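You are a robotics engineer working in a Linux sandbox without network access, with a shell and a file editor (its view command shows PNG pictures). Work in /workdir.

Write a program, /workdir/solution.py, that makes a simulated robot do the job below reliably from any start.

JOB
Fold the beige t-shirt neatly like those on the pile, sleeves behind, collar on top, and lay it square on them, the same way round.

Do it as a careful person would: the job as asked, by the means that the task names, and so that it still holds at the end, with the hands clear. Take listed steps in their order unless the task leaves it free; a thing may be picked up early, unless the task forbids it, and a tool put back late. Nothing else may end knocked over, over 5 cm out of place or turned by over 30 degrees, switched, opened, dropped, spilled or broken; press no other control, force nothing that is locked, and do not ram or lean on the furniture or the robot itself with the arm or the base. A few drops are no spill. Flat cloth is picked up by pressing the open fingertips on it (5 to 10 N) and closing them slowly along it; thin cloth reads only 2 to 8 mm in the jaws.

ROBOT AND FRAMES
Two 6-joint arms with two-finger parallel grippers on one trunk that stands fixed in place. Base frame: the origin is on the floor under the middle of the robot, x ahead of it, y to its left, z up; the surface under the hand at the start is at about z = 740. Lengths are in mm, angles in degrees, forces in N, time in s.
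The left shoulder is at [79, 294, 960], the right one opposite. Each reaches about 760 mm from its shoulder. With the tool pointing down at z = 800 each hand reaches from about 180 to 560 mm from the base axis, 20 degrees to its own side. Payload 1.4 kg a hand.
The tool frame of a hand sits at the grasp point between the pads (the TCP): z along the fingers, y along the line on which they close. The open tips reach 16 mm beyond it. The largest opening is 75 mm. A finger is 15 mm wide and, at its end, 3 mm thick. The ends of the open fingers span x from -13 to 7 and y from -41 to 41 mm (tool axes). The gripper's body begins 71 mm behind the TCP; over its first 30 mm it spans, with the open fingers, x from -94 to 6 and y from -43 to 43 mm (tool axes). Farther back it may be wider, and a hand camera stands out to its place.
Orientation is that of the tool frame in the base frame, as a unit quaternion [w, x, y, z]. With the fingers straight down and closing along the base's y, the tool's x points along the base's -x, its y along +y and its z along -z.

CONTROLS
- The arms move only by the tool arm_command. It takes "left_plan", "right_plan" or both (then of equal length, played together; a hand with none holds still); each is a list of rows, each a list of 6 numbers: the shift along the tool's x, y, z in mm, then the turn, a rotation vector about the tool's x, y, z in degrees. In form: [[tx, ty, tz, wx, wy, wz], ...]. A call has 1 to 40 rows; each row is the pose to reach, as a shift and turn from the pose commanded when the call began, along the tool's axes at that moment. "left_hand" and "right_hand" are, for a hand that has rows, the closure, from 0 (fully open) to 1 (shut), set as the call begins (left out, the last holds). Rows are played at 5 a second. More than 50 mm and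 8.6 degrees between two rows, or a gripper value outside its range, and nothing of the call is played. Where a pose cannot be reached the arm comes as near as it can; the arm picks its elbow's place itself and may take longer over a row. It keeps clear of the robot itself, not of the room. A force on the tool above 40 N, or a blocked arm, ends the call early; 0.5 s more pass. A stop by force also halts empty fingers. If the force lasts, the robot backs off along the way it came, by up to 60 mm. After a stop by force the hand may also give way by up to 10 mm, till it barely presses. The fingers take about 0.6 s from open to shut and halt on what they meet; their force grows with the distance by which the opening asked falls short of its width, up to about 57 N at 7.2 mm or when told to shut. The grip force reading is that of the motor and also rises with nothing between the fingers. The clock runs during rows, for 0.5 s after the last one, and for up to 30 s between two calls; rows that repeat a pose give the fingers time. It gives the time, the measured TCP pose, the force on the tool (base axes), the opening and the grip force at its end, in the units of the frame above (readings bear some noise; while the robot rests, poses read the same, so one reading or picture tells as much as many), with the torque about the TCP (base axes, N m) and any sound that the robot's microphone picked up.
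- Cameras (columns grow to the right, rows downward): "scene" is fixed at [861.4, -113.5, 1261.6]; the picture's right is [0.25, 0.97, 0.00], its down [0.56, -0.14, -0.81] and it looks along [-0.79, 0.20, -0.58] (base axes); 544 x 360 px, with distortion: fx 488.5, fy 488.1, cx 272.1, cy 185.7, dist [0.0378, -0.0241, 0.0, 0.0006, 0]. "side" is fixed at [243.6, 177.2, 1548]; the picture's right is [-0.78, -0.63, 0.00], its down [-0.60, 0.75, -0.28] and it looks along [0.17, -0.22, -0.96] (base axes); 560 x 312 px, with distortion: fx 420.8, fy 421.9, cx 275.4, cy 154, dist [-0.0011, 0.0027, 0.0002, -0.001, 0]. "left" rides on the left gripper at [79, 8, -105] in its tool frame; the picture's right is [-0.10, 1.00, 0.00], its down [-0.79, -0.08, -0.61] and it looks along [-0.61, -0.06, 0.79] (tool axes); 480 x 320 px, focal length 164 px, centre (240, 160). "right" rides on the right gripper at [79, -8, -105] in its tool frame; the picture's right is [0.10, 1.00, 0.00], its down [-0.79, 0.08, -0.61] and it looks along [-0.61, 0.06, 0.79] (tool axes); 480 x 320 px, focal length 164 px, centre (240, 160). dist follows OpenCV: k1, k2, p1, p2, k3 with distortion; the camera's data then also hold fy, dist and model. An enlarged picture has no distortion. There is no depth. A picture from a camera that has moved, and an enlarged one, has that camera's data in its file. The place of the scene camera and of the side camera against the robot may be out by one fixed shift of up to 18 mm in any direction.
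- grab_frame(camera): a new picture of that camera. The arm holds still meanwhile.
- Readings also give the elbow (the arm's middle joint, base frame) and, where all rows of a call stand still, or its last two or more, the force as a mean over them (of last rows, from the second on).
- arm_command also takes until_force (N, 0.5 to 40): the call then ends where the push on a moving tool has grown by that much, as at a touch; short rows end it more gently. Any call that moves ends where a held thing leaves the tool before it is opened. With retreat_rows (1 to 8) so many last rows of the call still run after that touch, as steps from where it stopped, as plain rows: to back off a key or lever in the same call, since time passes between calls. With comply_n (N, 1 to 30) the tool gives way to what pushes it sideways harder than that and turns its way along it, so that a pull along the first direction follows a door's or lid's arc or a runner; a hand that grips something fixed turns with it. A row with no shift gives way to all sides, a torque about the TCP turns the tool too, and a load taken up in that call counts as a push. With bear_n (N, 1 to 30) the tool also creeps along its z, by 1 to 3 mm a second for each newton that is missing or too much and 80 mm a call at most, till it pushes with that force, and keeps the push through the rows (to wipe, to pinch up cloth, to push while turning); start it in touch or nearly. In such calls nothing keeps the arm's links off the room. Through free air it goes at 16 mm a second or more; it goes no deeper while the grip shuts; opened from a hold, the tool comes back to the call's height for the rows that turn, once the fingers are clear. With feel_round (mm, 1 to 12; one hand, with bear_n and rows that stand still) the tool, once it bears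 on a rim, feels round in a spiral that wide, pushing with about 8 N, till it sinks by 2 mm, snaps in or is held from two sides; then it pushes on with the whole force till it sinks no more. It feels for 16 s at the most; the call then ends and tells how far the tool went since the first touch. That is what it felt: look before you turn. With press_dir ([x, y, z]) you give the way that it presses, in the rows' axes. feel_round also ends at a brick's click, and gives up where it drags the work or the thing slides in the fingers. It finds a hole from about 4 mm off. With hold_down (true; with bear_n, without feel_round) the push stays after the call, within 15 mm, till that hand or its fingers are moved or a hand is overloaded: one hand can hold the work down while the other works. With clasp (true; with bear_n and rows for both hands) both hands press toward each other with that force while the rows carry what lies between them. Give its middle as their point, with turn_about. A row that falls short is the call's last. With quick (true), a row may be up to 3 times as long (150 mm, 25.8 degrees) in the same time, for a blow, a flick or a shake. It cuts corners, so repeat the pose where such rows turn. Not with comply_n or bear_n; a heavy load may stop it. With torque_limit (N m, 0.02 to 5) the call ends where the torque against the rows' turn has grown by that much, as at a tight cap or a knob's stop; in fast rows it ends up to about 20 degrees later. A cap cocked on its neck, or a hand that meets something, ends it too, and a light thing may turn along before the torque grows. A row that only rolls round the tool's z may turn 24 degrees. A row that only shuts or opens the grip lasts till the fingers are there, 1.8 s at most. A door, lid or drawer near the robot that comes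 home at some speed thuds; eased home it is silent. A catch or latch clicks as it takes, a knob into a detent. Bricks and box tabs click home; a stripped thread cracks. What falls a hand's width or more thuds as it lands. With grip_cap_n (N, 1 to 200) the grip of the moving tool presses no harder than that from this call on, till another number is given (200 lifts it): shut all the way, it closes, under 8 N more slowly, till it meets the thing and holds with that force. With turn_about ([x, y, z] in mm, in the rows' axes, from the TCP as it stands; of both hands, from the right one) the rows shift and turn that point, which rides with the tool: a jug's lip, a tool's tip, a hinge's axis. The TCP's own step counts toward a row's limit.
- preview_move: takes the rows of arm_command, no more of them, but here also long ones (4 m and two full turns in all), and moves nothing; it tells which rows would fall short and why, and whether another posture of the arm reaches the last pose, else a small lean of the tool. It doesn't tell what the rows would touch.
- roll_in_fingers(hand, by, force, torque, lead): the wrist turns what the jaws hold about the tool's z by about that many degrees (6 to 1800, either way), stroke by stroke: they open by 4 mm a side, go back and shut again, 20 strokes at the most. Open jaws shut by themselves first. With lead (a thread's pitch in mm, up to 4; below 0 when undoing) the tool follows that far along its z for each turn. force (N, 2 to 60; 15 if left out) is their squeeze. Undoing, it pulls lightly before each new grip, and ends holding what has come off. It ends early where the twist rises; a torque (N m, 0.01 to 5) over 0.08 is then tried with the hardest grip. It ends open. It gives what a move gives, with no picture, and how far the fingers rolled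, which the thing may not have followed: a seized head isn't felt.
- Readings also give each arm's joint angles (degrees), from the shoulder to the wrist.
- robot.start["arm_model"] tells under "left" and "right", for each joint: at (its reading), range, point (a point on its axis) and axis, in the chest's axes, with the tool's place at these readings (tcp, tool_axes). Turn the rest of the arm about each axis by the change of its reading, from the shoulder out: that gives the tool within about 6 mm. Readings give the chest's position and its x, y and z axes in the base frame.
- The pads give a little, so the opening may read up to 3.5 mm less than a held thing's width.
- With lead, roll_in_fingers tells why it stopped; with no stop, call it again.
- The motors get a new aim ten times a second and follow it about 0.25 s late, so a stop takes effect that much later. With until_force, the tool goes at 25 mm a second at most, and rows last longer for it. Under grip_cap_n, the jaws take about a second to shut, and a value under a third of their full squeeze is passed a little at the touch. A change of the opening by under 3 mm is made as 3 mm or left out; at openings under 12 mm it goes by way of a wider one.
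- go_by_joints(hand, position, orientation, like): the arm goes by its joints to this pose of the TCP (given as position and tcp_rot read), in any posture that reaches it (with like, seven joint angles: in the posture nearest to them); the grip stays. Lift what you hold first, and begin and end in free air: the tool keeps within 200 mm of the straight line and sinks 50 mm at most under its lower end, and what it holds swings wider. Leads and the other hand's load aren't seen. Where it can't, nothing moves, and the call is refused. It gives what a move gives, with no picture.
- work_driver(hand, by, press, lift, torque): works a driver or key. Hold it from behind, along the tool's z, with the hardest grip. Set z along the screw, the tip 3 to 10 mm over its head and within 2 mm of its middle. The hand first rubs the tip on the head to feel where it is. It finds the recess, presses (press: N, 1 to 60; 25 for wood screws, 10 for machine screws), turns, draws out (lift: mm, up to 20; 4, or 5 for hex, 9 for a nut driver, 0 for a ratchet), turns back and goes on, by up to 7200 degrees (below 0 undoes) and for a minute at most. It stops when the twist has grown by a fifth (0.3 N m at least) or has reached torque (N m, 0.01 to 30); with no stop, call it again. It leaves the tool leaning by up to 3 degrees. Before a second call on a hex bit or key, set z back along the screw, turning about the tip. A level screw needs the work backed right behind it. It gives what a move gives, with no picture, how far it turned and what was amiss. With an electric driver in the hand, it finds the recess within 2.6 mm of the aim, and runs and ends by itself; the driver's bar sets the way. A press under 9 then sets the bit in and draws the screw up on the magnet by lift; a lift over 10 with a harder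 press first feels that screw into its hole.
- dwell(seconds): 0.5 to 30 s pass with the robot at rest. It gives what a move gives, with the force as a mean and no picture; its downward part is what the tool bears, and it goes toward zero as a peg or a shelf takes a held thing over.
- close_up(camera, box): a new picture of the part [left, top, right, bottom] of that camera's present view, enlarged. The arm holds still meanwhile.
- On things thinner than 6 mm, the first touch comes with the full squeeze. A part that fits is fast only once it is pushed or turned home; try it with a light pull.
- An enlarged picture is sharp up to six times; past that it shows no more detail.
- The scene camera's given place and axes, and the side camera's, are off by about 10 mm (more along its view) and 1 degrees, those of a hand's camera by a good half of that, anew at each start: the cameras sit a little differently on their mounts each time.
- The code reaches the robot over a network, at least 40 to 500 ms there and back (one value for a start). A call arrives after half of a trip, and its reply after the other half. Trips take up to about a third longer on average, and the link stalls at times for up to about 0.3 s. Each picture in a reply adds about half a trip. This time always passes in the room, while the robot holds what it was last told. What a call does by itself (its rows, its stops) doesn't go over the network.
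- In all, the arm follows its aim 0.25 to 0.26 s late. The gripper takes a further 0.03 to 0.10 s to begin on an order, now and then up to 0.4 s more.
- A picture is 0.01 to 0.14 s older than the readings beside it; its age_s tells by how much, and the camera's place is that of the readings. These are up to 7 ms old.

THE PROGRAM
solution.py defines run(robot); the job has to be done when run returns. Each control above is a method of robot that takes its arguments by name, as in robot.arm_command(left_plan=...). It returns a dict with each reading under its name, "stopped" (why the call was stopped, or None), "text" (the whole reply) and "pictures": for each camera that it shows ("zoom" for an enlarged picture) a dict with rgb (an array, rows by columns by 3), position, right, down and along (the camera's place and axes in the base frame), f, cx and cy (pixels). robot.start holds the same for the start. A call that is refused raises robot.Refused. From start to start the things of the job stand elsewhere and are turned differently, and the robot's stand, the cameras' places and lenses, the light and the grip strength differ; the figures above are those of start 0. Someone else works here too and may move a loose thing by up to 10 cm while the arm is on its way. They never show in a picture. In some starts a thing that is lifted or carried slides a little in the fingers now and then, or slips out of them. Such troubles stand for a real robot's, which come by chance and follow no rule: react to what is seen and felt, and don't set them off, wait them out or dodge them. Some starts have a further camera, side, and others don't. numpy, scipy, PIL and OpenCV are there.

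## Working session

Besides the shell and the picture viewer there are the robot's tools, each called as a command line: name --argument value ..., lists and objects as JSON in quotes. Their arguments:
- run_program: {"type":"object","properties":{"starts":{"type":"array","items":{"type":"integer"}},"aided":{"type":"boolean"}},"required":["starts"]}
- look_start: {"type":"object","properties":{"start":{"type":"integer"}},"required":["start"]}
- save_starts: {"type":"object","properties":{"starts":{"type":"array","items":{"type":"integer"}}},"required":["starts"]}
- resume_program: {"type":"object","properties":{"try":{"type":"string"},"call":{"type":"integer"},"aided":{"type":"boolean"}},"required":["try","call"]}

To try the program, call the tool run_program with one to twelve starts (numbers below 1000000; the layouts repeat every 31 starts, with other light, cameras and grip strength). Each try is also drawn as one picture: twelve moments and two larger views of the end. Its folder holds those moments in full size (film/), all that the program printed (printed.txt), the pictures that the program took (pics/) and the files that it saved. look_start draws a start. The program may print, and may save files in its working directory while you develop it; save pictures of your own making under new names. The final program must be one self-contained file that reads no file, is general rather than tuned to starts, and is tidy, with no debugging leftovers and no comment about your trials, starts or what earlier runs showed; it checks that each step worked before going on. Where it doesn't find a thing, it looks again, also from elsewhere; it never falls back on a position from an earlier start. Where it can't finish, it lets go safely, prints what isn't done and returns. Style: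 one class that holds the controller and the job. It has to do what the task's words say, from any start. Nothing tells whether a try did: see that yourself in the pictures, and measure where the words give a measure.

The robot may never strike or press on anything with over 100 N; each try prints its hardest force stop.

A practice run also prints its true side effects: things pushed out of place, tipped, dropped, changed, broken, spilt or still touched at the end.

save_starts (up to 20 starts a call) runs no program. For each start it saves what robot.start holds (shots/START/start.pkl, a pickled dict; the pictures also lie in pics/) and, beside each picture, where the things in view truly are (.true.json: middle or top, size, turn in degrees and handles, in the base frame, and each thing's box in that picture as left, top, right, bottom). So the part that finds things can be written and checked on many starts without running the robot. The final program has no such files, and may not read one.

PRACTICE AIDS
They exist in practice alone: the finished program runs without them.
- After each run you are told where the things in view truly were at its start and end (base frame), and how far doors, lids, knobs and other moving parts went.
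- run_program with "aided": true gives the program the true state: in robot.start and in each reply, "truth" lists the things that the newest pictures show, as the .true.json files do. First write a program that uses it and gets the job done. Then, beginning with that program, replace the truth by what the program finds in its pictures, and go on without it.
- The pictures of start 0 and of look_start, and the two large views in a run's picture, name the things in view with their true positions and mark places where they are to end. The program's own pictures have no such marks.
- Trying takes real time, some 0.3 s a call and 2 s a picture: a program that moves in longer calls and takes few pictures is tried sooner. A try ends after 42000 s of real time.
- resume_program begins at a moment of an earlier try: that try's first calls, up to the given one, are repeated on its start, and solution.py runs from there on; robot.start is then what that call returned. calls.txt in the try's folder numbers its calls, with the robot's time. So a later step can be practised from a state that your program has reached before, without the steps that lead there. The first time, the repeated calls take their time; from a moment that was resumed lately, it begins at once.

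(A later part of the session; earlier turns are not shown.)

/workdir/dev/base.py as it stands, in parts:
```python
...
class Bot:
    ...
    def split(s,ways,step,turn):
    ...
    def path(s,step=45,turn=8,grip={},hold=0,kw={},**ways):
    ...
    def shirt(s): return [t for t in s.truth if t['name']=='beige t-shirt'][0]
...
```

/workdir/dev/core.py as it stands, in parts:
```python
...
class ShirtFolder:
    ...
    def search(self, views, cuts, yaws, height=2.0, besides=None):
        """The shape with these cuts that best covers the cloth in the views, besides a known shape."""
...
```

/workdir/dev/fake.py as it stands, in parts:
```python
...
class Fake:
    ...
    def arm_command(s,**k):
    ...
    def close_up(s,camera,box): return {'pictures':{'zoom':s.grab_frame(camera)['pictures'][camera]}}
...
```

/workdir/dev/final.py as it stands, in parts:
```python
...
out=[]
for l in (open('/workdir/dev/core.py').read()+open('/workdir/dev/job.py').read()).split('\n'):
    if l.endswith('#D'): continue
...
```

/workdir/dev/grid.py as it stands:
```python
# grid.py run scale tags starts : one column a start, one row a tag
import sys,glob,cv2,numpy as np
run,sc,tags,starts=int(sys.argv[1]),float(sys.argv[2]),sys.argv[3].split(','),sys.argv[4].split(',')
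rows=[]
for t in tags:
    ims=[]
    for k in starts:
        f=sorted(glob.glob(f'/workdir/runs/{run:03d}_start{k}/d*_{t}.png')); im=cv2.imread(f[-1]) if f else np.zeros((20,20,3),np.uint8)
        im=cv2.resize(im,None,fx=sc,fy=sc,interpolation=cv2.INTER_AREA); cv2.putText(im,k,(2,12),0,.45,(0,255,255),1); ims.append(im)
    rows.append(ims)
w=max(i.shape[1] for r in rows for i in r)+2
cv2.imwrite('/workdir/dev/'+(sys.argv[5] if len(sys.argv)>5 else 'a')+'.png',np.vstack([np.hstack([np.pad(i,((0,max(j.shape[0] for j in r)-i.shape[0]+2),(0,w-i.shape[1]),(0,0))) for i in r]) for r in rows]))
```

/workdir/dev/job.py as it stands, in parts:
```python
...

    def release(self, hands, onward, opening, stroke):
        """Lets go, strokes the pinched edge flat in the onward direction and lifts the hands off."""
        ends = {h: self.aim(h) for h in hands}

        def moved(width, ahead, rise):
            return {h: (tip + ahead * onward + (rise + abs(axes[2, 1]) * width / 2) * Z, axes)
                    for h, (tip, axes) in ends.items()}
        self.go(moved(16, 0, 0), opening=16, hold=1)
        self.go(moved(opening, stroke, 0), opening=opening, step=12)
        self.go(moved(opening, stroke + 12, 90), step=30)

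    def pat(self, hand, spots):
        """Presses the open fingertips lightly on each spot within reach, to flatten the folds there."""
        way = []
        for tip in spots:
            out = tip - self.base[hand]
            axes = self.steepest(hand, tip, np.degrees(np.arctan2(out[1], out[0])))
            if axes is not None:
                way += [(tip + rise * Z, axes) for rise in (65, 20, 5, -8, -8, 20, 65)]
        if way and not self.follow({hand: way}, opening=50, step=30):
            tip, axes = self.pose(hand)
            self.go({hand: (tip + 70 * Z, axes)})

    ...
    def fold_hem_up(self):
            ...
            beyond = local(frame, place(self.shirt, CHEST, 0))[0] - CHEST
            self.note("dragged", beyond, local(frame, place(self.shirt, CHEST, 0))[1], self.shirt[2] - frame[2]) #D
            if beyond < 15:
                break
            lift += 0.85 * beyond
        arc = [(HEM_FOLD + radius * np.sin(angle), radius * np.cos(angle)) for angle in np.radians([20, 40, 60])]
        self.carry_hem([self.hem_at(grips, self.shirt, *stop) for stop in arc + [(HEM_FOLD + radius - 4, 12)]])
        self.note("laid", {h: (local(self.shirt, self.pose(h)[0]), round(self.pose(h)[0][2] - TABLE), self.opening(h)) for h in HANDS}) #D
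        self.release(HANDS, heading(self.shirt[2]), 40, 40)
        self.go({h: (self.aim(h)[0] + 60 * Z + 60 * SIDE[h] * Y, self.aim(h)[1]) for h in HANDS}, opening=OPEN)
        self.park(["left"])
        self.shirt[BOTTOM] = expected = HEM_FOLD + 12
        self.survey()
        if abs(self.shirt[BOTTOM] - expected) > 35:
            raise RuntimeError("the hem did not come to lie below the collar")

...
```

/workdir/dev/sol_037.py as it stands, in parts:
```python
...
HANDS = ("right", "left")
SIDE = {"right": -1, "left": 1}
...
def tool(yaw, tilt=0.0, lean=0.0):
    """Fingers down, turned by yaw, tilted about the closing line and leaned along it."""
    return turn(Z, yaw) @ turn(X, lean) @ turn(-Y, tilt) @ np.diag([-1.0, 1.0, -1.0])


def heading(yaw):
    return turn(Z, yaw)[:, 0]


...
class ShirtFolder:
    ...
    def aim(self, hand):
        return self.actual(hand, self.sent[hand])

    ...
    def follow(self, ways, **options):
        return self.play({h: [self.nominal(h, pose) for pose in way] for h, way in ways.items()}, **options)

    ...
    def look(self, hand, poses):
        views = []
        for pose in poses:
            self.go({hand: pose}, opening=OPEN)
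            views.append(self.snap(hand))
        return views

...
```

View /workdir/runs/038_start113/look.png

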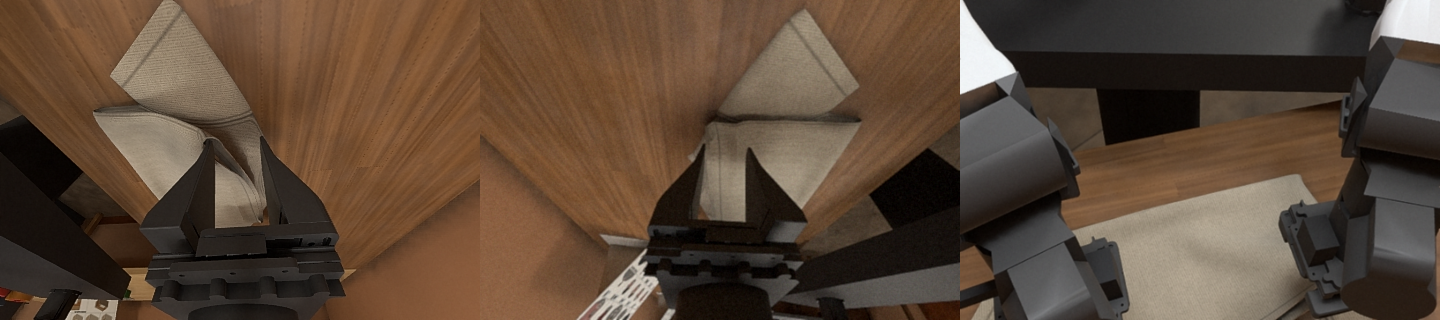

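```bash
cd /workdir; cat > solution.py <<'E'
import cv2, numpy as np
def run(robot):
    ims=[]
    def shot(tag):
        r=robot.close_up(camera='left',box=[165,100,315,200]); im=cv2.resize(r['pictures']['zoom']['rgb'],(450,300)); cv2.putText(im,tag,(2,14),0,.5,(255,255,0),1); ims.append(im)
        print(tag,[t['own_corners'][:2] for t in r.get('truth',[]) if t['name']=='beige t-shirt'])
    z=[[0]*6]
    shot('start')
    r=robot.arm_command(left_plan=z*3,right_plan=z*3,left_hand=1,right_hand=1); print(r['left_grip_width'],r['right_grip_width']); shot('shut')
    r=robot.arm_command(left_plan=z*3,left_hand=0.47); shot('open')
    r=robot.arm_command(left_plan=[[0,-15,0,0,0,0],[0,15,0,0,0,0]]*3+z); shot('wiggle y')
    r=robot.arm_command(left_plan=[[0,0,25,0,0,0],[0,0,50,0,0,0],[0,0,75,0,0,0]]); shot('down')
    r=robot.arm_command(left_plan=[[0,-15,0,0,0,0],[0,-30,0,0,0,0]]); shot('back')
    r=robot.arm_command(left_plan=[[0,0,-25,0,0,0],[0,0,-50,0,0,0],[0,0,-75,0,0,0]]); shot('up')
    ims.append(ims[0]*0)
    cv2.imwrite('look.png',np.vstack([np.hstack(ims[:4]),np.hstack(ims[4:])])[:,:,::-1])
E
```

```text
(no output)
```

resume_program --try "037_start113" --call 88 --aided true

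```text
start 113: the program ran to its end; ended at 163 s after 13 calls; force stops 0; side effects: none; picture: runs/039_start113/film.png
truly, at the start (base frame, mm): beige t-shirt middle [459.0, 89.0, 742.0], its own corners (two of the hem, then the upper outer ends) [[279.0, -133.0, 742.0], [191.0, 188.0, 742.0], [503.0, 363.0, 743.0], [636.0, -124.0, 743.0]], the middle of its top edge [654.0, 142.0, 742.0], 100% lying open; folded beige t-shirt middle [496.0, -330.0, 771.0], turned -82.0 degrees; folded beige t-shirt middle [497.0, -322.0, 750.0], turned -85.0 degrees; side handle middle [409.0, 505.0, 762.0], turned -75.0 degrees; water pan middle [194.0, 493.0, 772.0], turned -75.0 degrees; lid knob middle [307.0, 535.0, 757.0], turned -75.0 degrees; handle rest middle [402.0, 530.0, 750.0], turned -75.0 degrees; side handle middle [396.0, 554.0, 762.0], turned -75.0 degrees
truly, at the end (base frame, mm): beige t-shirt middle [407.0, 82.0, 745.0], its own corners (two of the hem, then the upper outer ends) [[544.0, -22.0, 759.0], [450.0, 262.0, 751.0], [374.0, 328.0, 741.0], [505.0, -156.0, 742.0]], the middle of its top edge [523.0, 110.0, 742.0], 61% lying open; folded beige t-shirt middle [497.0, -322.0, 750.0], turned -85.0 degrees; folded beige t-shirt middle [496.0, -330.0, 771.0], turned -82.0 degrees; handle rest middle [402.0, 530.0, 750.0], turned -75.0 degrees; side handle middle [396.0, 554.0, 762.0], turned -75.0 degrees; water pan middle [194.0, 493.0, 772.0], turned -75.0 degrees
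start [[[543.0, -21.0, 761.0], [415.0, 256.0, 838.0]]]
0.0 0.0
shut [[[544.0, -22.0, 759.0], [450.0, 262.0, 751.0]]]
open [[[544.0, -22.0, 759.0], [450.0, 262.0, 751.0]]]
wiggle y [[[544.0, -22.0, 759.0], [450.0, 262.0, 751.0]]]
down [[[544.0, -22.0, 759.0], [450.0, 262.0, 751.0]]]
back [[[544.0, -22.0, 759.0], [450.0, 262.0, 751.0]]]
up [[[544.0, -22.0, 759.0], [450.0, 262.0, 751.0]]]
```

View /workdir/runs/039_start113/look.png

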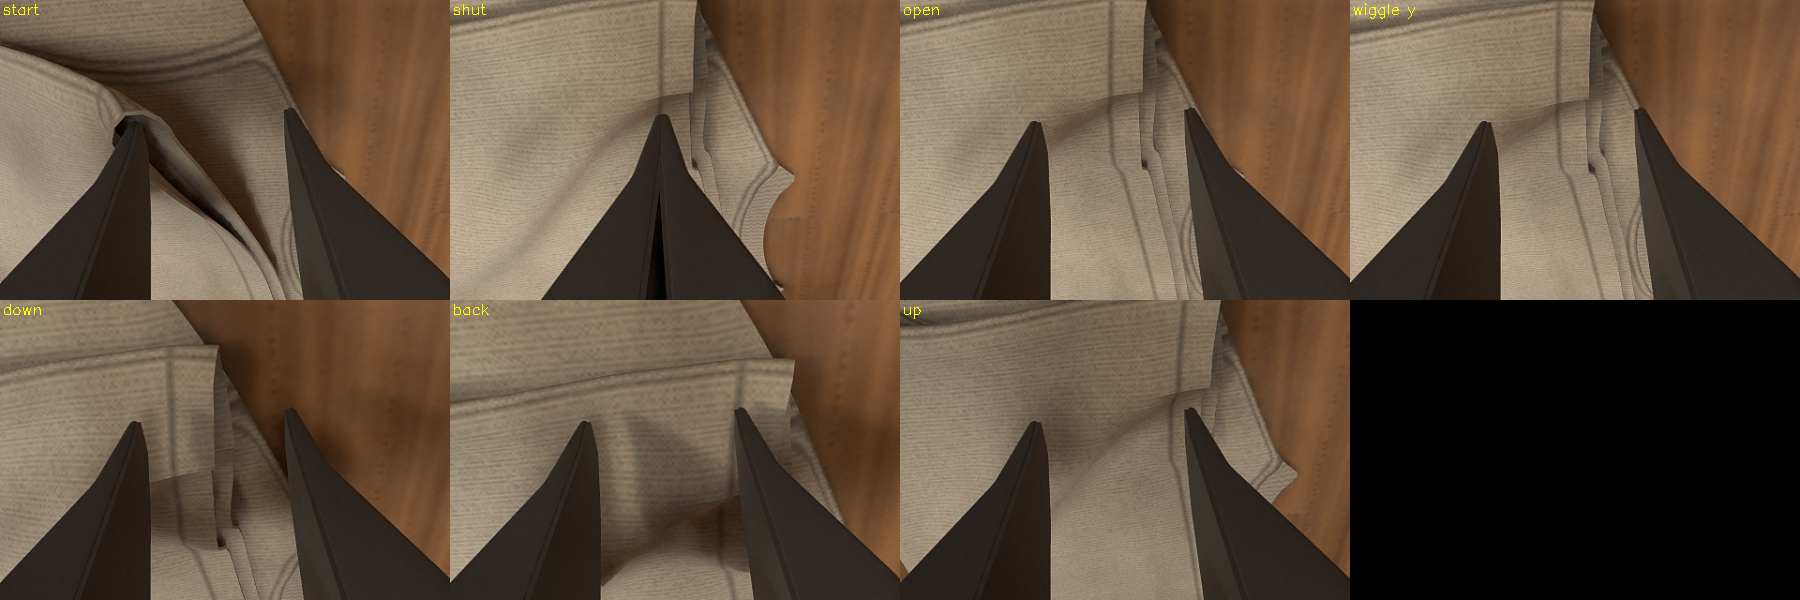

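```bash
cd /workdir; cat > dev/hk.py <<'E'
import cv2, numpy as np
def run(robot):
    ims=[]; a=np.radians(15.3); M=np.array([[np.cos(a),-np.sin(a)],[np.sin(a),np.cos(a)]])
    def shot(tag):
        col=[]
        for c in ('left','right'):
            r=robot.close_up(camera=c,box=[165,100,315,200]); im=cv2.resize(r['pictures']['zoom']['rgb'],(270,180),interpolation=cv2.INTER_AREA); cv2.putText(im,tag,(2,14),0,.5,(255,255,0),1); col.append(im)
        ims.append(np.vstack(col))
        for t in r.get('truth',[]):
            if t['name']=='beige t-shirt': print(tag,[np.r_[(np.array(p[:2])-[523,110])@M+[434,0],p[2]-740].round().tolist() for p in t['own_corners'][:2]])
    at=np.zeros(3)
    def go(u,inward,up,op=None,step=12,hold=0):
        nonlocal at
        d=np.array([u,inward,up],float)-at; at=at+d; n=max(1,int(np.ceil(np.linalg.norm(d)/step))); t=np.radians(5)
        rows=lambda s:[[(-d[1]*np.cos(t)-d[2]*np.sin(t))*f,s*d[0]*f,(d[1]*np.sin(t)-d[2]*np.cos(t))*f,0,0,0] for f in list(np.arange(1,n+1)/n)+[1]*hold]
        k={} if op is None else dict(left_hand=1-op/75,right_hand=1-op/75)
        return robot.arm_command(left_plan=rows(1),right_plan=rows(-1),**k)
    print(robot.start['left_grip_width'],robot.start['right_grip_width'])
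    exec(STEPS)
    cv2.imwrite('look.png',np.hstack(ims)[:,:,::-1])
E
cat > solution.py <<E
$(cat dev/hk.py)
STEPS='''shot('held'); go(0,0,0,16,hold=1); shot('open16'); go(40,0,0,40); shot('stroked'); go(42,0,22); shot('up22'); go(15,20,45); shot('slack'); go(15,20,100,step=30); shot('up')'''
E
```

```text
(no output)
```

resume_program --try "037_start113" --call 85 --aided true

```text
start 113: the program ran to its end; ended at 158 s after 17 calls; force stops 0; side effects: none; picture: runs/040_start113/film.png
truly, at the start (base frame, mm): beige t-shirt middle [459.0, 89.0, 742.0], its own corners (two of the hem, then the upper outer ends) [[279.0, -133.0, 742.0], [191.0, 188.0, 742.0], [503.0, 363.0, 743.0], [636.0, -124.0, 743.0]], the middle of its top edge [654.0, 142.0, 742.0], 100% lying open; folded beige t-shirt middle [496.0, -330.0, 771.0], turned -82.0 degrees; folded beige t-shirt middle [497.0, -322.0, 750.0], turned -85.0 degrees; side handle middle [409.0, 505.0, 762.0], turned -75.0 degrees; water pan middle [194.0, 493.0, 772.0], turned -75.0 degrees; lid knob middle [307.0, 535.0, 757.0], turned -75.0 degrees; handle rest middle [402.0, 530.0, 750.0], turned -75.0 degrees; side handle middle [396.0, 554.0, 762.0], turned -75.0 degrees
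truly, at the end (base frame, mm): beige t-shirt middle [404.0, 79.0, 745.0], its own corners (two of the hem, then the upper outer ends) [[522.0, -28.0, 769.0], [433.0, 257.0, 764.0], [374.0, 328.0, 742.0], [505.0, -156.0, 742.0]], the middle of its top edge [523.0, 110.0, 742.0], 61% lying open; side handle middle [409.0, 505.0, 762.0], turned -75.0 degrees; folded beige t-shirt middle [497.0, -322.0, 750.0], turned -85.0 degrees; folded beige t-shirt middle [496.0, -330.0, 771.0], turned -82.0 degrees; handle rest middle [402.0, 530.0, 750.0], turned -75.0 degrees; lid knob middle [307.0, 535.0, 757.0], turned -75.0 degrees; side handle middle [396.0, 554.0, 762.0], turned -75.0 degrees; water pan middle [194.0, 493.0, 772.0], turned -75.0 degrees
2.9 2.6
held [[351.0, -166.0, 20.0], [340.0, 171.0, 17.0]]
open16 [[347.0, -154.0, 24.0], [332.0, 170.0, 18.0]]
stroked [[370.0, -152.0, 26.0], [359.0, 165.0, 17.0]]
up22 [[371.0, -153.0, 25.0], [355.0, 170.0, 27.0]]
slack [[397.0, -133.0, 29.0], [386.0, 166.0, 24.0]]
up [[397.0, -133.0, 29.0], [386.0, 166.0, 24.0]]
```

View /workdir/runs/040_start113/look.png

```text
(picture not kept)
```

```bash
cd /workdir; cat > solution.py <<E
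$(cat dev/hk.py)
STEPS='''go(0,0,0,16,hold=1); go(40,0,0,40); shot('stroked'); go(42,0,24,step=30); go(15,0,48,step=30); shot('slack'); go(15,0,90,step=30); shot('up'); go(15,-60,150,75,step=44); shot('away')'''
E
```

```text
(no output)
```

resume_program --try "037_start113" --call 85 --aided true

```text
start 113: the program ran to its end; ended at 156 s after 14 calls; force stops 0; side effects: none; picture: runs/041_start113/film.png
truly, at the start (base frame, mm): beige t-shirt middle [459.0, 89.0, 742.0], its own corners (two of the hem, then the upper outer ends) [[279.0, -133.0, 742.0], [191.0, 188.0, 742.0], [503.0, 363.0, 743.0], [636.0, -124.0, 743.0]], the middle of its top edge [654.0, 142.0, 742.0], 100% lying open; folded beige t-shirt middle [496.0, -330.0, 771.0], turned -82.0 degrees; folded beige t-shirt middle [497.0, -322.0, 750.0], turned -85.0 degrees; side handle middle [409.0, 505.0, 762.0], turned -75.0 degrees; water pan middle [194.0, 493.0, 772.0], turned -75.0 degrees; lid knob middle [307.0, 535.0, 757.0], turned -75.0 degrees; handle rest middle [402.0, 530.0, 750.0], turned -75.0 degrees; side handle middle [396.0, 554.0, 762.0], turned -75.0 degrees
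truly, at the end (base frame, mm): beige t-shirt middle [404.0, 79.0, 745.0], its own corners (two of the hem, then the upper outer ends) [[501.0, -55.0, 766.0], [409.0, 251.0, 763.0], [374.0, 328.0, 742.0], [505.0, -156.0, 742.0]], the middle of its top edge [523.0, 110.0, 742.0], 61% lying open; side handle middle [409.0, 505.0, 762.0], turned -75.0 degrees; folded beige t-shirt middle [496.0, -330.0, 771.0], turned -82.0 degrees; folded beige t-shirt middle [497.0, -322.0, 750.0], turned -85.0 degrees; handle rest middle [402.0, 530.0, 750.0], turned -75.0 degrees; lid knob middle [307.0, 535.0, 757.0], turned -75.0 degrees; side handle middle [396.0, 554.0, 762.0], turned -75.0 degrees; water pan middle [194.0, 493.0, 772.0], turned -75.0 degrees; smoker lid middle [314.0, 682.0, 775.0], turned -75.0 degrees
2.9 2.6
stroked [[368.0, -153.0, 26.0], [362.0, 166.0, 15.0]]
slack [[369.0, -153.0, 26.0], [361.0, 166.0, 23.0]]
up [[369.0, -153.0, 26.0], [361.0, 166.0, 23.0]]
away [[369.0, -153.0, 26.0], [361.0, 166.0, 23.0]]
```

```bash
cd /workdir; cp $(ls -d runs/*_start113 | tail -1)/look.png dev/a.png; cp dev/sol_037.py solution.py; ls -d runs/*_start113
```

```text
runs/037_start113
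runs/038_start113
runs/039_start113
runs/040_start113
runs/041_start113
```

View /workdir/dev/a.png

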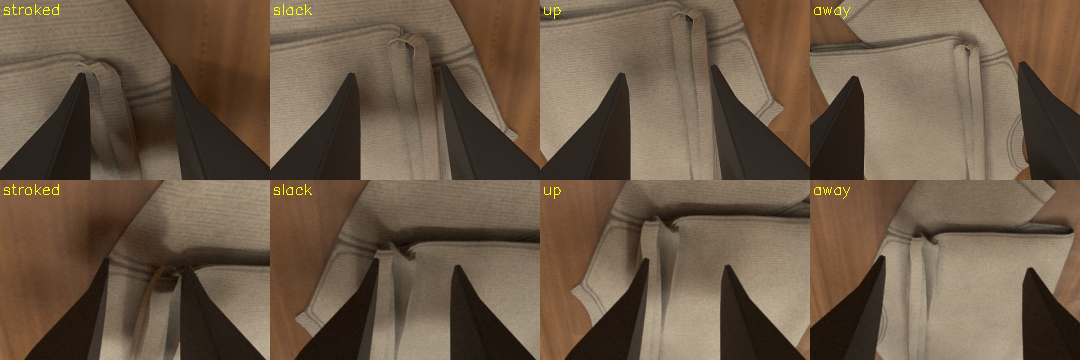

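```bash
cd /workdir; cat > solution.py <<E
$(cat dev/hk.py)
STEPS='''go(0,0,0,16,hold=1); go(40,0,0,40); shot('stroked'); go(54,0,26,step=30); shot('on'); go(20,0,52,step=30); shot('slack'); go(20,0,90,step=30); go(20,-60,150,75,step=44); shot('away')'''
E
```

```text
(no output)
```

resume_program --try "037_start113" --call 85 --aided true

```text
start 113: the program ran to its end; ended at 157 s after 14 calls; force stops 0; side effects: none; picture: runs/042_start113/film.png
truly, at the start (base frame, mm): beige t-shirt middle [459.0, 89.0, 742.0], its own corners (two of the hem, then the upper outer ends) [[279.0, -133.0, 742.0], [191.0, 188.0, 742.0], [503.0, 363.0, 743.0], [636.0, -124.0, 743.0]], the middle of its top edge [654.0, 142.0, 742.0], 100% lying open; folded beige t-shirt middle [496.0, -330.0, 771.0], turned -82.0 degrees; folded beige t-shirt middle [497.0, -322.0, 750.0], turned -85.0 degrees; side handle middle [409.0, 505.0, 762.0], turned -75.0 degrees; water pan middle [194.0, 493.0, 772.0], turned -75.0 degrees; lid knob middle [307.0, 535.0, 757.0], turned -75.0 degrees; handle rest middle [402.0, 530.0, 750.0], turned -75.0 degrees; side handle middle [396.0, 554.0, 762.0], turned -75.0 degrees
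truly, at the end (base frame, mm): beige t-shirt middle [400.0, 90.0, 745.0], its own corners (two of the hem, then the upper outer ends) [[550.0, 43.0, 762.0], [371.0, 295.0, 751.0], [374.0, 328.0, 741.0], [505.0, -156.0, 742.0]], the middle of its top edge [524.0, 110.0, 742.0], 61% lying open; side handle middle [409.0, 505.0, 762.0], turned -75.0 degrees; folded beige t-shirt middle [496.0, -330.0, 771.0], turned -82.0 degrees; folded beige t-shirt middle [497.0, -322.0, 750.0], turned -85.0 degrees; handle rest middle [402.0, 530.0, 750.0], turned -75.0 degrees; lid knob middle [307.0, 535.0, 757.0], turned -75.0 degrees; side handle middle [396.0, 554.0, 762.0], turned -75.0 degrees; water pan middle [194.0, 493.0, 772.0], turned -75.0 degrees; smoker lid middle [314.0, 682.0, 775.0], turned -75.0 degrees
2.9 2.6
stroked [[368.0, -153.0, 26.0], [362.0, 166.0, 15.0]]
on [[369.0, -153.0, 25.0], [370.0, 168.0, 35.0]]
slack [[371.0, -152.0, 26.0], [342.0, 173.0, 61.0]]
away [[442.0, -72.0, 22.0], [336.0, 219.0, 11.0]]
```

```bash
cd /workdir; cp $(ls -d runs/*_start113 | tail -1)/look.png dev/a.png; cp dev/sol_037.py solution.py
```

```text
(no output)
```

View /workdir/dev/a.png

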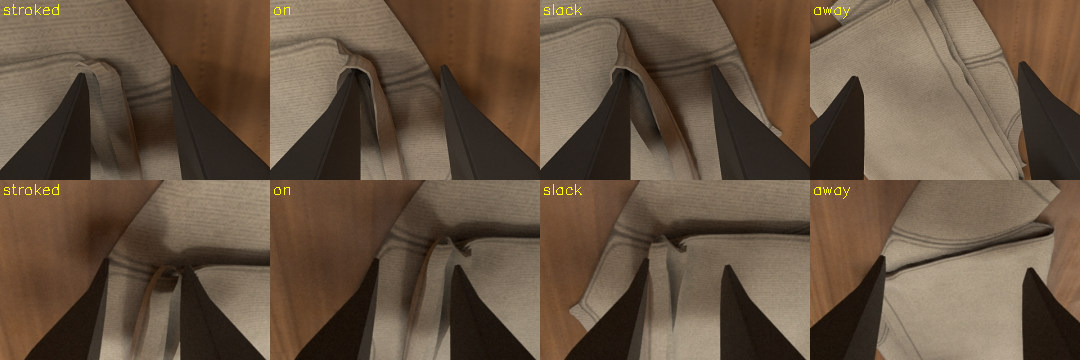

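```bash
cd /workdir; cat > solution.py <<E
$(cat dev/hk.py)
STEPS='''go(0,0,0,16,hold=1); go(40,0,0,40); shot('stroked'); go(54,0,26,step=30); shot('on'); go(54,25,50,step=30); shot('slack'); go(54,25,90,step=30); go(54,-40,150,75,step=44); shot('away')'''
E
```

```text
(no output)
```

resume_program --try "037_start113" --call 85 --aided true

```text
start 113: the program ran to its end; ended at 157 s after 14 calls; force stops 0; side effects: none; picture: runs/043_start113/film.png
truly, at the start (base frame, mm): beige t-shirt middle [459.0, 89.0, 742.0], its own corners (two of the hem, then the upper outer ends) [[279.0, -133.0, 742.0], [191.0, 188.0, 742.0], [503.0, 363.0, 743.0], [636.0, -124.0, 743.0]], the middle of its top edge [654.0, 142.0, 742.0], 100% lying open; folded beige t-shirt middle [496.0, -330.0, 771.0], turned -82.0 degrees; folded beige t-shirt middle [497.0, -322.0, 750.0], turned -85.0 degrees; side handle middle [409.0, 505.0, 762.0], turned -75.0 degrees; water pan middle [194.0, 493.0, 772.0], turned -75.0 degrees; lid knob middle [307.0, 535.0, 757.0], turned -75.0 degrees; handle rest middle [402.0, 530.0, 750.0], turned -75.0 degrees; side handle middle [396.0, 554.0, 762.0], turned -75.0 degrees
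truly, at the end (base frame, mm): beige t-shirt middle [404.0, 79.0, 745.0], its own corners (two of the hem, then the upper outer ends) [[501.0, -54.0, 766.0], [426.0, 255.0, 768.0], [374.0, 328.0, 742.0], [505.0, -156.0, 742.0]], the middle of its top edge [523.0, 110.0, 742.0], 61% lying open; side handle middle [409.0, 505.0, 762.0], turned -75.0 degrees; folded beige t-shirt middle [496.0, -330.0, 771.0], turned -82.0 degrees; folded beige t-shirt middle [497.0, -322.0, 750.0], turned -85.0 degrees; handle rest middle [402.0, 530.0, 750.0], turned -75.0 degrees; side handle middle [396.0, 554.0, 762.0], turned -75.0 degrees; lid knob middle [307.0, 535.0, 757.0], turned -75.0 degrees; water pan middle [194.0, 493.0, 772.0], turned -75.0 degrees; smoker lid middle [314.0, 682.0, 775.0], turned -75.0 degrees
2.9 2.6
stroked [[368.0, -153.0, 26.0], [362.0, 166.0, 15.0]]
on [[370.0, -152.0, 26.0], [369.0, 168.0, 34.0]]
slack [[370.0, -152.0, 26.0], [379.0, 165.0, 28.0]]
away [[370.0, -152.0, 26.0], [379.0, 165.0, 28.0]]
```

```bash
cd /workdir; cp $(ls -d runs/*_start113 | tail -1)/look.png dev/a1.png; cat > solution.py <<E
$(cat dev/hk.py)
STEPS='''go(0,0,0,16,hold=1); go(40,0,0,40); shot('stroked'); go(46,10,22,step=30); shot('on'); go(50,25,50,step=30); shot('slack'); go(52,25,90,step=30); go(52,-40,150,75,step=44); shot('away')'''
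E
```

```text
(no output)
```

resume_program --try "037_start113" --call 85 --aided true

```text
start 113: the program ran to its end; ended at 157 s after 14 calls; force stops 0; side effects: none; picture: runs/044_start113/film.png
truly, at the start (base frame, mm): beige t-shirt middle [459.0, 89.0, 742.0], its own corners (two of the hem, then the upper outer ends) [[279.0, -133.0, 742.0], [191.0, 188.0, 742.0], [503.0, 363.0, 743.0], [636.0, -124.0, 743.0]], the middle of its top edge [654.0, 142.0, 742.0], 100% lying open; folded beige t-shirt middle [496.0, -330.0, 771.0], turned -82.0 degrees; folded beige t-shirt middle [497.0, -322.0, 750.0], turned -85.0 degrees; side handle middle [409.0, 505.0, 762.0], turned -75.0 degrees; water pan middle [194.0, 493.0, 772.0], turned -75.0 degrees; lid knob middle [307.0, 535.0, 757.0], turned -75.0 degrees; handle rest middle [402.0, 530.0, 750.0], turned -75.0 degrees; side handle middle [396.0, 554.0, 762.0], turned -75.0 degrees
truly, at the end (base frame, mm): beige t-shirt middle [404.0, 79.0, 745.0], its own corners (two of the hem, then the upper outer ends) [[500.0, -55.0, 766.0], [409.0, 251.0, 763.0], [374.0, 328.0, 742.0], [505.0, -156.0, 742.0]], the middle of its top edge [523.0, 110.0, 742.0], 61% lying open; side handle middle [409.0, 505.0, 762.0], turned -75.0 degrees; handle rest middle [402.0, 530.0, 750.0], turned -75.0 degrees; folded beige t-shirt middle [496.0, -330.0, 771.0], turned -82.0 degrees; folded beige t-shirt middle [497.0, -322.0, 750.0], turned -85.0 degrees; side handle middle [396.0, 554.0, 762.0], turned -75.0 degrees; lid knob middle [307.0, 535.0, 757.0], turned -75.0 degrees; water pan middle [194.0, 493.0, 772.0], turned -75.0 degrees; smoker lid middle [314.0, 682.0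, 775.0], turned -75.0 degrees
2.9 2.6
stroked [[368.0, -153.0, 26.0], [362.0, 166.0, 15.0]]
on [[368.0, -153.0, 26.0], [361.0, 166.0, 23.0]]
slack [[368.0, -153.0, 26.0], [361.0, 166.0, 23.0]]
away [[368.0, -153.0, 26.0], [361.0, 166.0, 23.0]]
```

```bash
cd /workdir; cp dev/sol_037.py solution.py; python3 -c "
import cv2,numpy as np,glob
cv2.imwrite('dev/a.png',np.vstack([cv2.imread('dev/a1.png'),cv2.imread(sorted(glob.glob('runs/*_start113'))[-1]+'/look.png')]))"
```

```text
(no output)
```

View /workdir/dev/a.png

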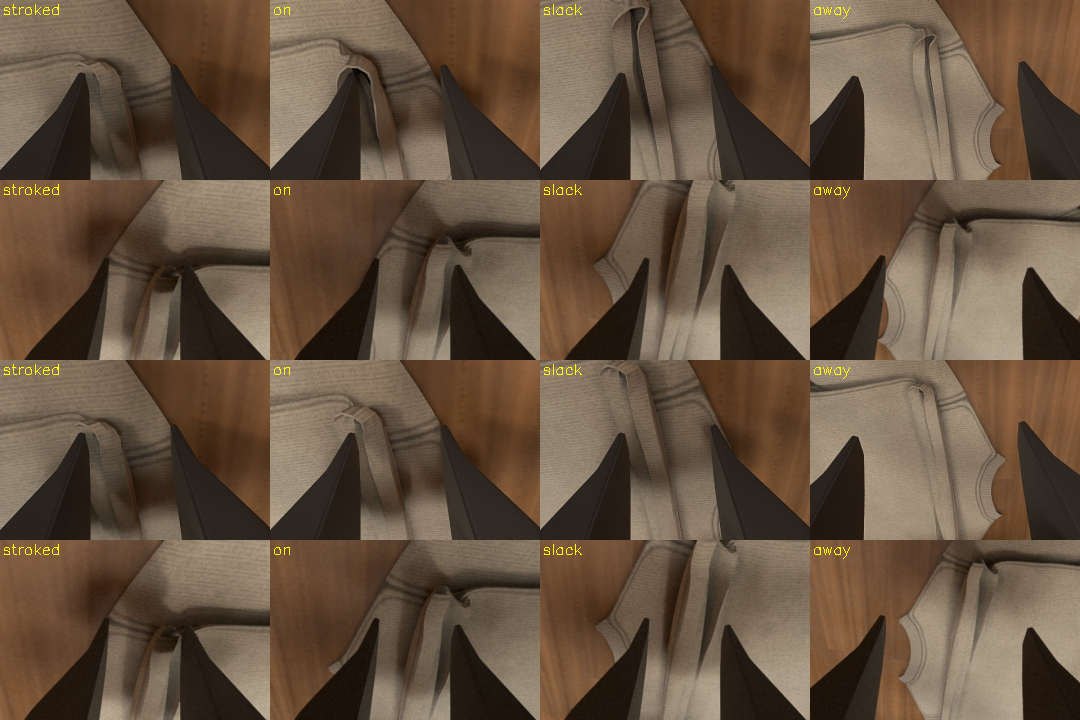

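```bash
cd /workdir; grep -h "hem grips" runs/02[5-9]_*/log.txt runs/03*/log.txt | sed 's/.*hem grips//' | sort | uniq -c | sort -rn | head -20
python3 - <<'E'
p='dev/job.py'; s=open(p).read()
old=s[s.index("    def release(self"):s.index("    def pat(self")]
new='''    def release(self, hands, onward, opening, stroke, inward=0):
        """Lets go, strokes the pinched edge flat in the onward direction and lifts the hands off.

        Rising inward slackens a corner whose opening has caught on a fingertip, so that it drops.
        """
        ends = {h: self.aim(h) for h in hands}

        def moved(width, ahead, rise, aside=0):
            return {h: (tip + ahead * onward - aside * axes[:, 0] + (rise + abs(axes[2, 1]) * width / 2) * Z, axes)
                    for h, (tip, axes) in ends.items()}
        self.go(moved(16, 0, 0), opening=16, hold=1)
        self.go(moved(opening, stroke, 0), opening=opening, step=12)
        stops = moved(opening, stroke + 6, 45, inward), moved(opening, stroke + 12, 90, inward)
        self.follow({h: [stop[h] for stop in stops] for h in hands}, step=30)

'''
s=s.replace(old,new).replace("self.release(HANDS, heading(self.shirt[2]), 40, 40)","self.release(HANDS, heading(self.shirt[2]), 40, 40, inward=26)")
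open(p,'w').write(s)
E
python3 - <<'E'
import sys; sys.path.insert(0,'/workdir/dev')
import importlib.util,numpy as np
sp=importlib.util.spec_from_file_location('s','/workdir/dev/sol_037.py'); S=importlib.util.module_from_spec(sp); sp.loader.exec_module(S)
for h in S.HANDS: print(h,(-S.tool(0-S.SIDE[h]*90,5)[:,0]).round(2))
E
```

```text
     36  {'left': (9, 152, -60, -25), 'right': (9, 152, -90, 10)}
      6  {'left': (9, 152, -90, -10), 'right': (9, 152, -90, 10)}
      5  {'left': (9, 152, -90, 10), 'right': (9, 152, -90, 10)}
      5  {'left': (9, 152, -75, -20), 'right': (9, 152, -90, 10)}
      1  {'left': (9, 126, -60, -25), 'right': (9, 152, -90, 10)}
right [0.   1.   0.09]
left [ 0.   -1.    0.09]
```

```bash
cd /workdir; sed -n '63,96p' runs/037_start114/calls.txt | tr '\n' ';'; echo; python3 - <<'E'
import glob,cv2,numpy as np
ims=[]
for n,box in (('091_left',(150,70,330,190)),('105_left',(150,70,330,190)),('109_left',(150,70,330,190)),('126_left',(60,0,330,180)),('138_left',(150,30,330,150)),('167_right',(140,0,350,140))):
    im=cv2.imread(f'runs/037_start114/pics/{n}.png')[box[1]:box[3],box[0]:box[2]]; im=cv2.resize(im,(480,320),interpolation=cv2.INTER_CUBIC); cv2.putText(im,n,(2,14),0,.5,(0,255,255),1); ims.append(im)
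cv2.imwrite('dev/a.png',np.vstack([np.hstack(ims[i:i+3]) for i in range(0,6,3)]))
E
grep -hE "\] shut \{'(left|right)'.*'(left|right)'" runs/02[5-9]_*/log.txt runs/03*/log.txt | sed -E "s/array\([^)]*\), //g; s/^\[[^]]*\] shut//" | tr -d "{}()'" | tr '\n' ';' | cut -c1-1800
```

```text
63 108.8 s arm_command;64 111.3 s arm_command;65 111.5 s preview_move;66 111.8 s preview_move;67 112.0 s preview_move;68 112.3 s preview_move;69 115.7 s arm_command;70 115.9 s preview_move;71 118.0 s arm_command;72 118.3 s grab_frame;73 118.6 s grab_frame;74 120.5 s arm_command;75 122.4 s arm_command;76 124.2 s arm_command;77 124.4 s preview_move;78 124.6 s preview_move;79 124.8 s preview_move;80 125.1 s preview_move;81 125.3 s preview_move;82 125.6 s preview_move;83 125.8 s preview_move;84 129.0 s arm_command;85 129.3 s grab_frame;86 129.6 s grab_frame;87 133.0 s arm_command;88 133.2 s grab_frame;89 133.6 s grab_frame;90 137.0 s arm_command;91 138.3 s arm_command;92 139.9 s arm_command;93 141.4 s arm_command;94 142.7 s arm_command;95 145.6 s arm_command;96 147.5 s arm_command;
 left: 3.0, right: 2.3; left: 2.9, right: 2.4; left: 2.3, right: 3.2; left: 2.1, right: 1.9; left: 1.8, right: 2.4; left: 4.1, right: 1.7; left: 2.2, right: 3.3; left: 1.3, right: 3.0; left: 2.3, right: 1.9; left: 3.9, right: 2.0; left: 2.0, right: 3.0; left: 2.0, right: 3.1; left: 2.6, right: 4.3; left: 1.8, right: 3.0; left: 3.1, right: 3.1; left: 2.9, right: 1.9; left: 2.2, right: 1.9; left: 2.8, right: 3.1; left: 3.2, right: 2.9; left: 2.1, right: 2.9; left: 2.9, right: 2.3; left: 4.2, right: 1.7; left: 1.8, right: 3.0; left: 2.2, right: 1.7; left: 2.2, right: 2.9; left: 2.3, right: 1.8; left: 2.4, right: 3.0; left: 2.4, right: 3.1; left: 2.4, right: 1.9; left: 2.2, right: 3.0; left: 2.5, right: 2.9; left: 2.8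, right: 2.0; left: 3.1, right: 2.8; left: 2.9, right: 2.7; left: 3.9, right: 2.7; left: 2.5, right: 2.9; left: 2.3, right: 2.5; left: 2.6, right: 1.9; left: 2.9, right: 2.9; left: 2.6, right: 3.1; left: 2.6, right: 2.2; left: 6.5, right: 2.9; left: 2.0, right: 3.2; left: 2.6, right: 1.9; left: 2.5, right: 2.3; left: 1.8, right: 3.0; left: 3.7, right: 3.1; left: 2.6, right: 1.9; left: 2.1, right: 2.7; left: 3.1, right: 2.5;
```

View /workdir/dev/a.png

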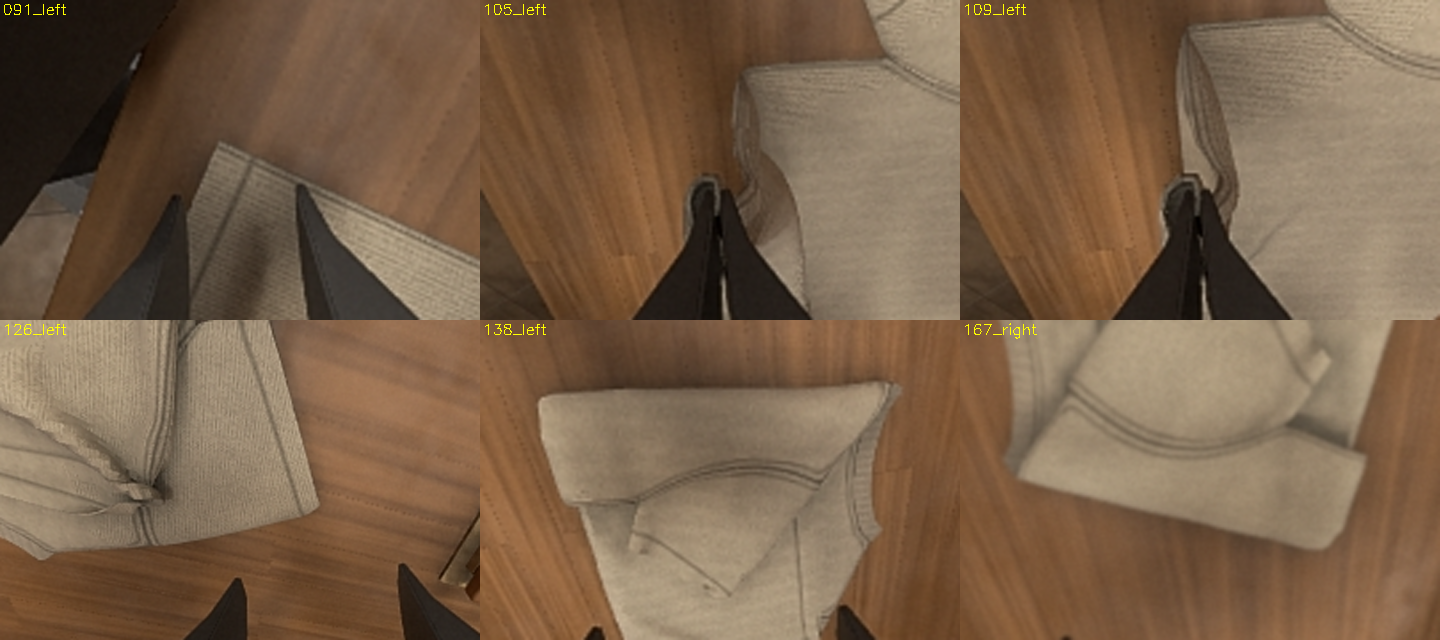

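```bash
cd /workdir; python3 - <<'E'
import glob,re,numpy as np
rows=[]
for d in sorted(glob.glob('runs/0[23]*_start*')):
    try: L=open(d+'/log.txt').read()
    except: continue
    m=re.search(r'swung \[([^\]]*)\]',L); e=re.search(r'left edge (\S+) (\S+) near far (\S+) (\S+) yaw (\S+)',L)
    if not(m and e): continue
    r=re.findall(r'refit \[([^\]]*)\]',L[m.end():]); 
    if not r: continue
    s=np.array(r[0].split(),float); sw=np.array(m.group(1).split(),float)
    b=re.search(r'body at \[([^\]]*)\] (\S+)',L)
    f=lambda u:s[5]+(s[6]-s[5])*u/433.7
    rows.append((int(d[5:8]),int(d.split('start')[1]),*sw,f(210),f(410),np.degrees(np.arctan((s[6]-s[5])/433.7)),float(b.group(2)),float(e.group(5))))
R=np.array(rows); np.set_printoptions(precision=1,suppress=True,linewidth=200)
for run in np.unique(R[:,0]):
    q=R[R[:,0]==run]; print(int(run),len(q),'mean',q[:,2:].mean(0),'sd',q[:,2:].std(0))
print(R[R[:,0]==36][:,1:])
q=R[R[:,0]>=24]; print(np.corrcoef(q[:,[2,3,6,7,8]].T).round(2)*100)
E
python3 dev/grid.py 36 0.75 top_left 106,109,20,17,30,26 a; cp dev/a.png dev/a1.png; python3 dev/grid.py 36 0.75 top_left 0,103,110,102,101,15 b; python3 -c "
import cv2,numpy as np
a,b=cv2.imread('dev/a1.png'),cv2.imread('dev/b.png'); cv2.imwrite('dev/a.png',np.vstack([a,b]))"
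```

```text
21 12 mean [338.8 -29.3  84.   83.7  -0.1  10.6   2.7] sd [ 4.3  4.9  5.6  8.3  1.  10.9  5. ]
22 12 mean [341.9 -24.9  90.1  89.9  -0.1  10.7  -0.2] sd [5.  3.  6.3 8.2 1.  9.9 5. ]
23 12 mean [338.4 -52.4  71.3  72.3   0.3   3.9  -6.9] sd [ 8.2  3.6  3.2  4.4  1.4 10.   6.5]
25 12 mean [328.5 -51.   80.   77.2  -0.8   2.7  -4.8] sd [ 6.4  3.8  4.5  5.   1.1 12.   2.3]
26 12 mean [328.2 -80.4  68.4  63.8  -1.3   4.   -3.8] sd [ 3.5  9.5  3.9  5.3  0.9 10.7  2.4]
28 12 mean [327.3 -75.5  71.7  64.4  -2.1   7.3  -3.6] sd [4.1 4.6 3.4 4.  0.7 8.5 2.2]
30 2 mean [328.3 -75.2  64.5  60.9  -1.    2.2  -1.7] sd [ 2.   4.5  2.6  0.6  0.6 13.2  1.7]
36 12 mean [328.3 -77.9  70.9  64.8  -1.7   3.   -5. ] sd [ 2.7  2.8  3.4  4.2  0.7 10.   2.6]
[[  0.  329.2 -80.6  68.3  58.8  -2.7  10.   -4.8]
 [101.  329.9 -79.1  70.5  68.3  -0.6   9.   -2. ]
 [102.  329.8 -77.2  69.8  63.5  -1.8  14.4  -3.4]
 [103.  332.4 -81.7  69.6  64.4  -1.5   8.4  -0.3]
 [106.  324.  -72.1  68.3  63.7  -1.3  -6.6  -6.2]
 [109.  328.9 -80.1  63.8  55.3  -2.4  16.9  -6.7]
 [110.  327.3 -81.7  73.8  63.   -3.1  -5.8  -7.1]
 [ 15.  324.5 -75.   74.1  69.1  -1.4 -10.6  -8.4]
 [ 17.  324.2 -77.   75.3  69.7  -1.6  -6.4  -8.2]
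 [ 20.  331.7 -77.   70.5  67.1  -1.   11.3  -5.3]
 [ 26.  327.6 -76.6  70.6  65.9  -1.3   8.   -1.4]
 [ 30.  330.3 -76.2  76.4  69.2  -2.  -12.3  -6.2]]
[[100.  -5.  43.  21.  44.]
 [ -5. 100.  43. -10.  -9.]
 [ 43.  43. 100.  -6.  27.]
 [ 21. -10.  -6. 100.  51.]
 [ 44.  -9.  27.  51. 100.]]
```

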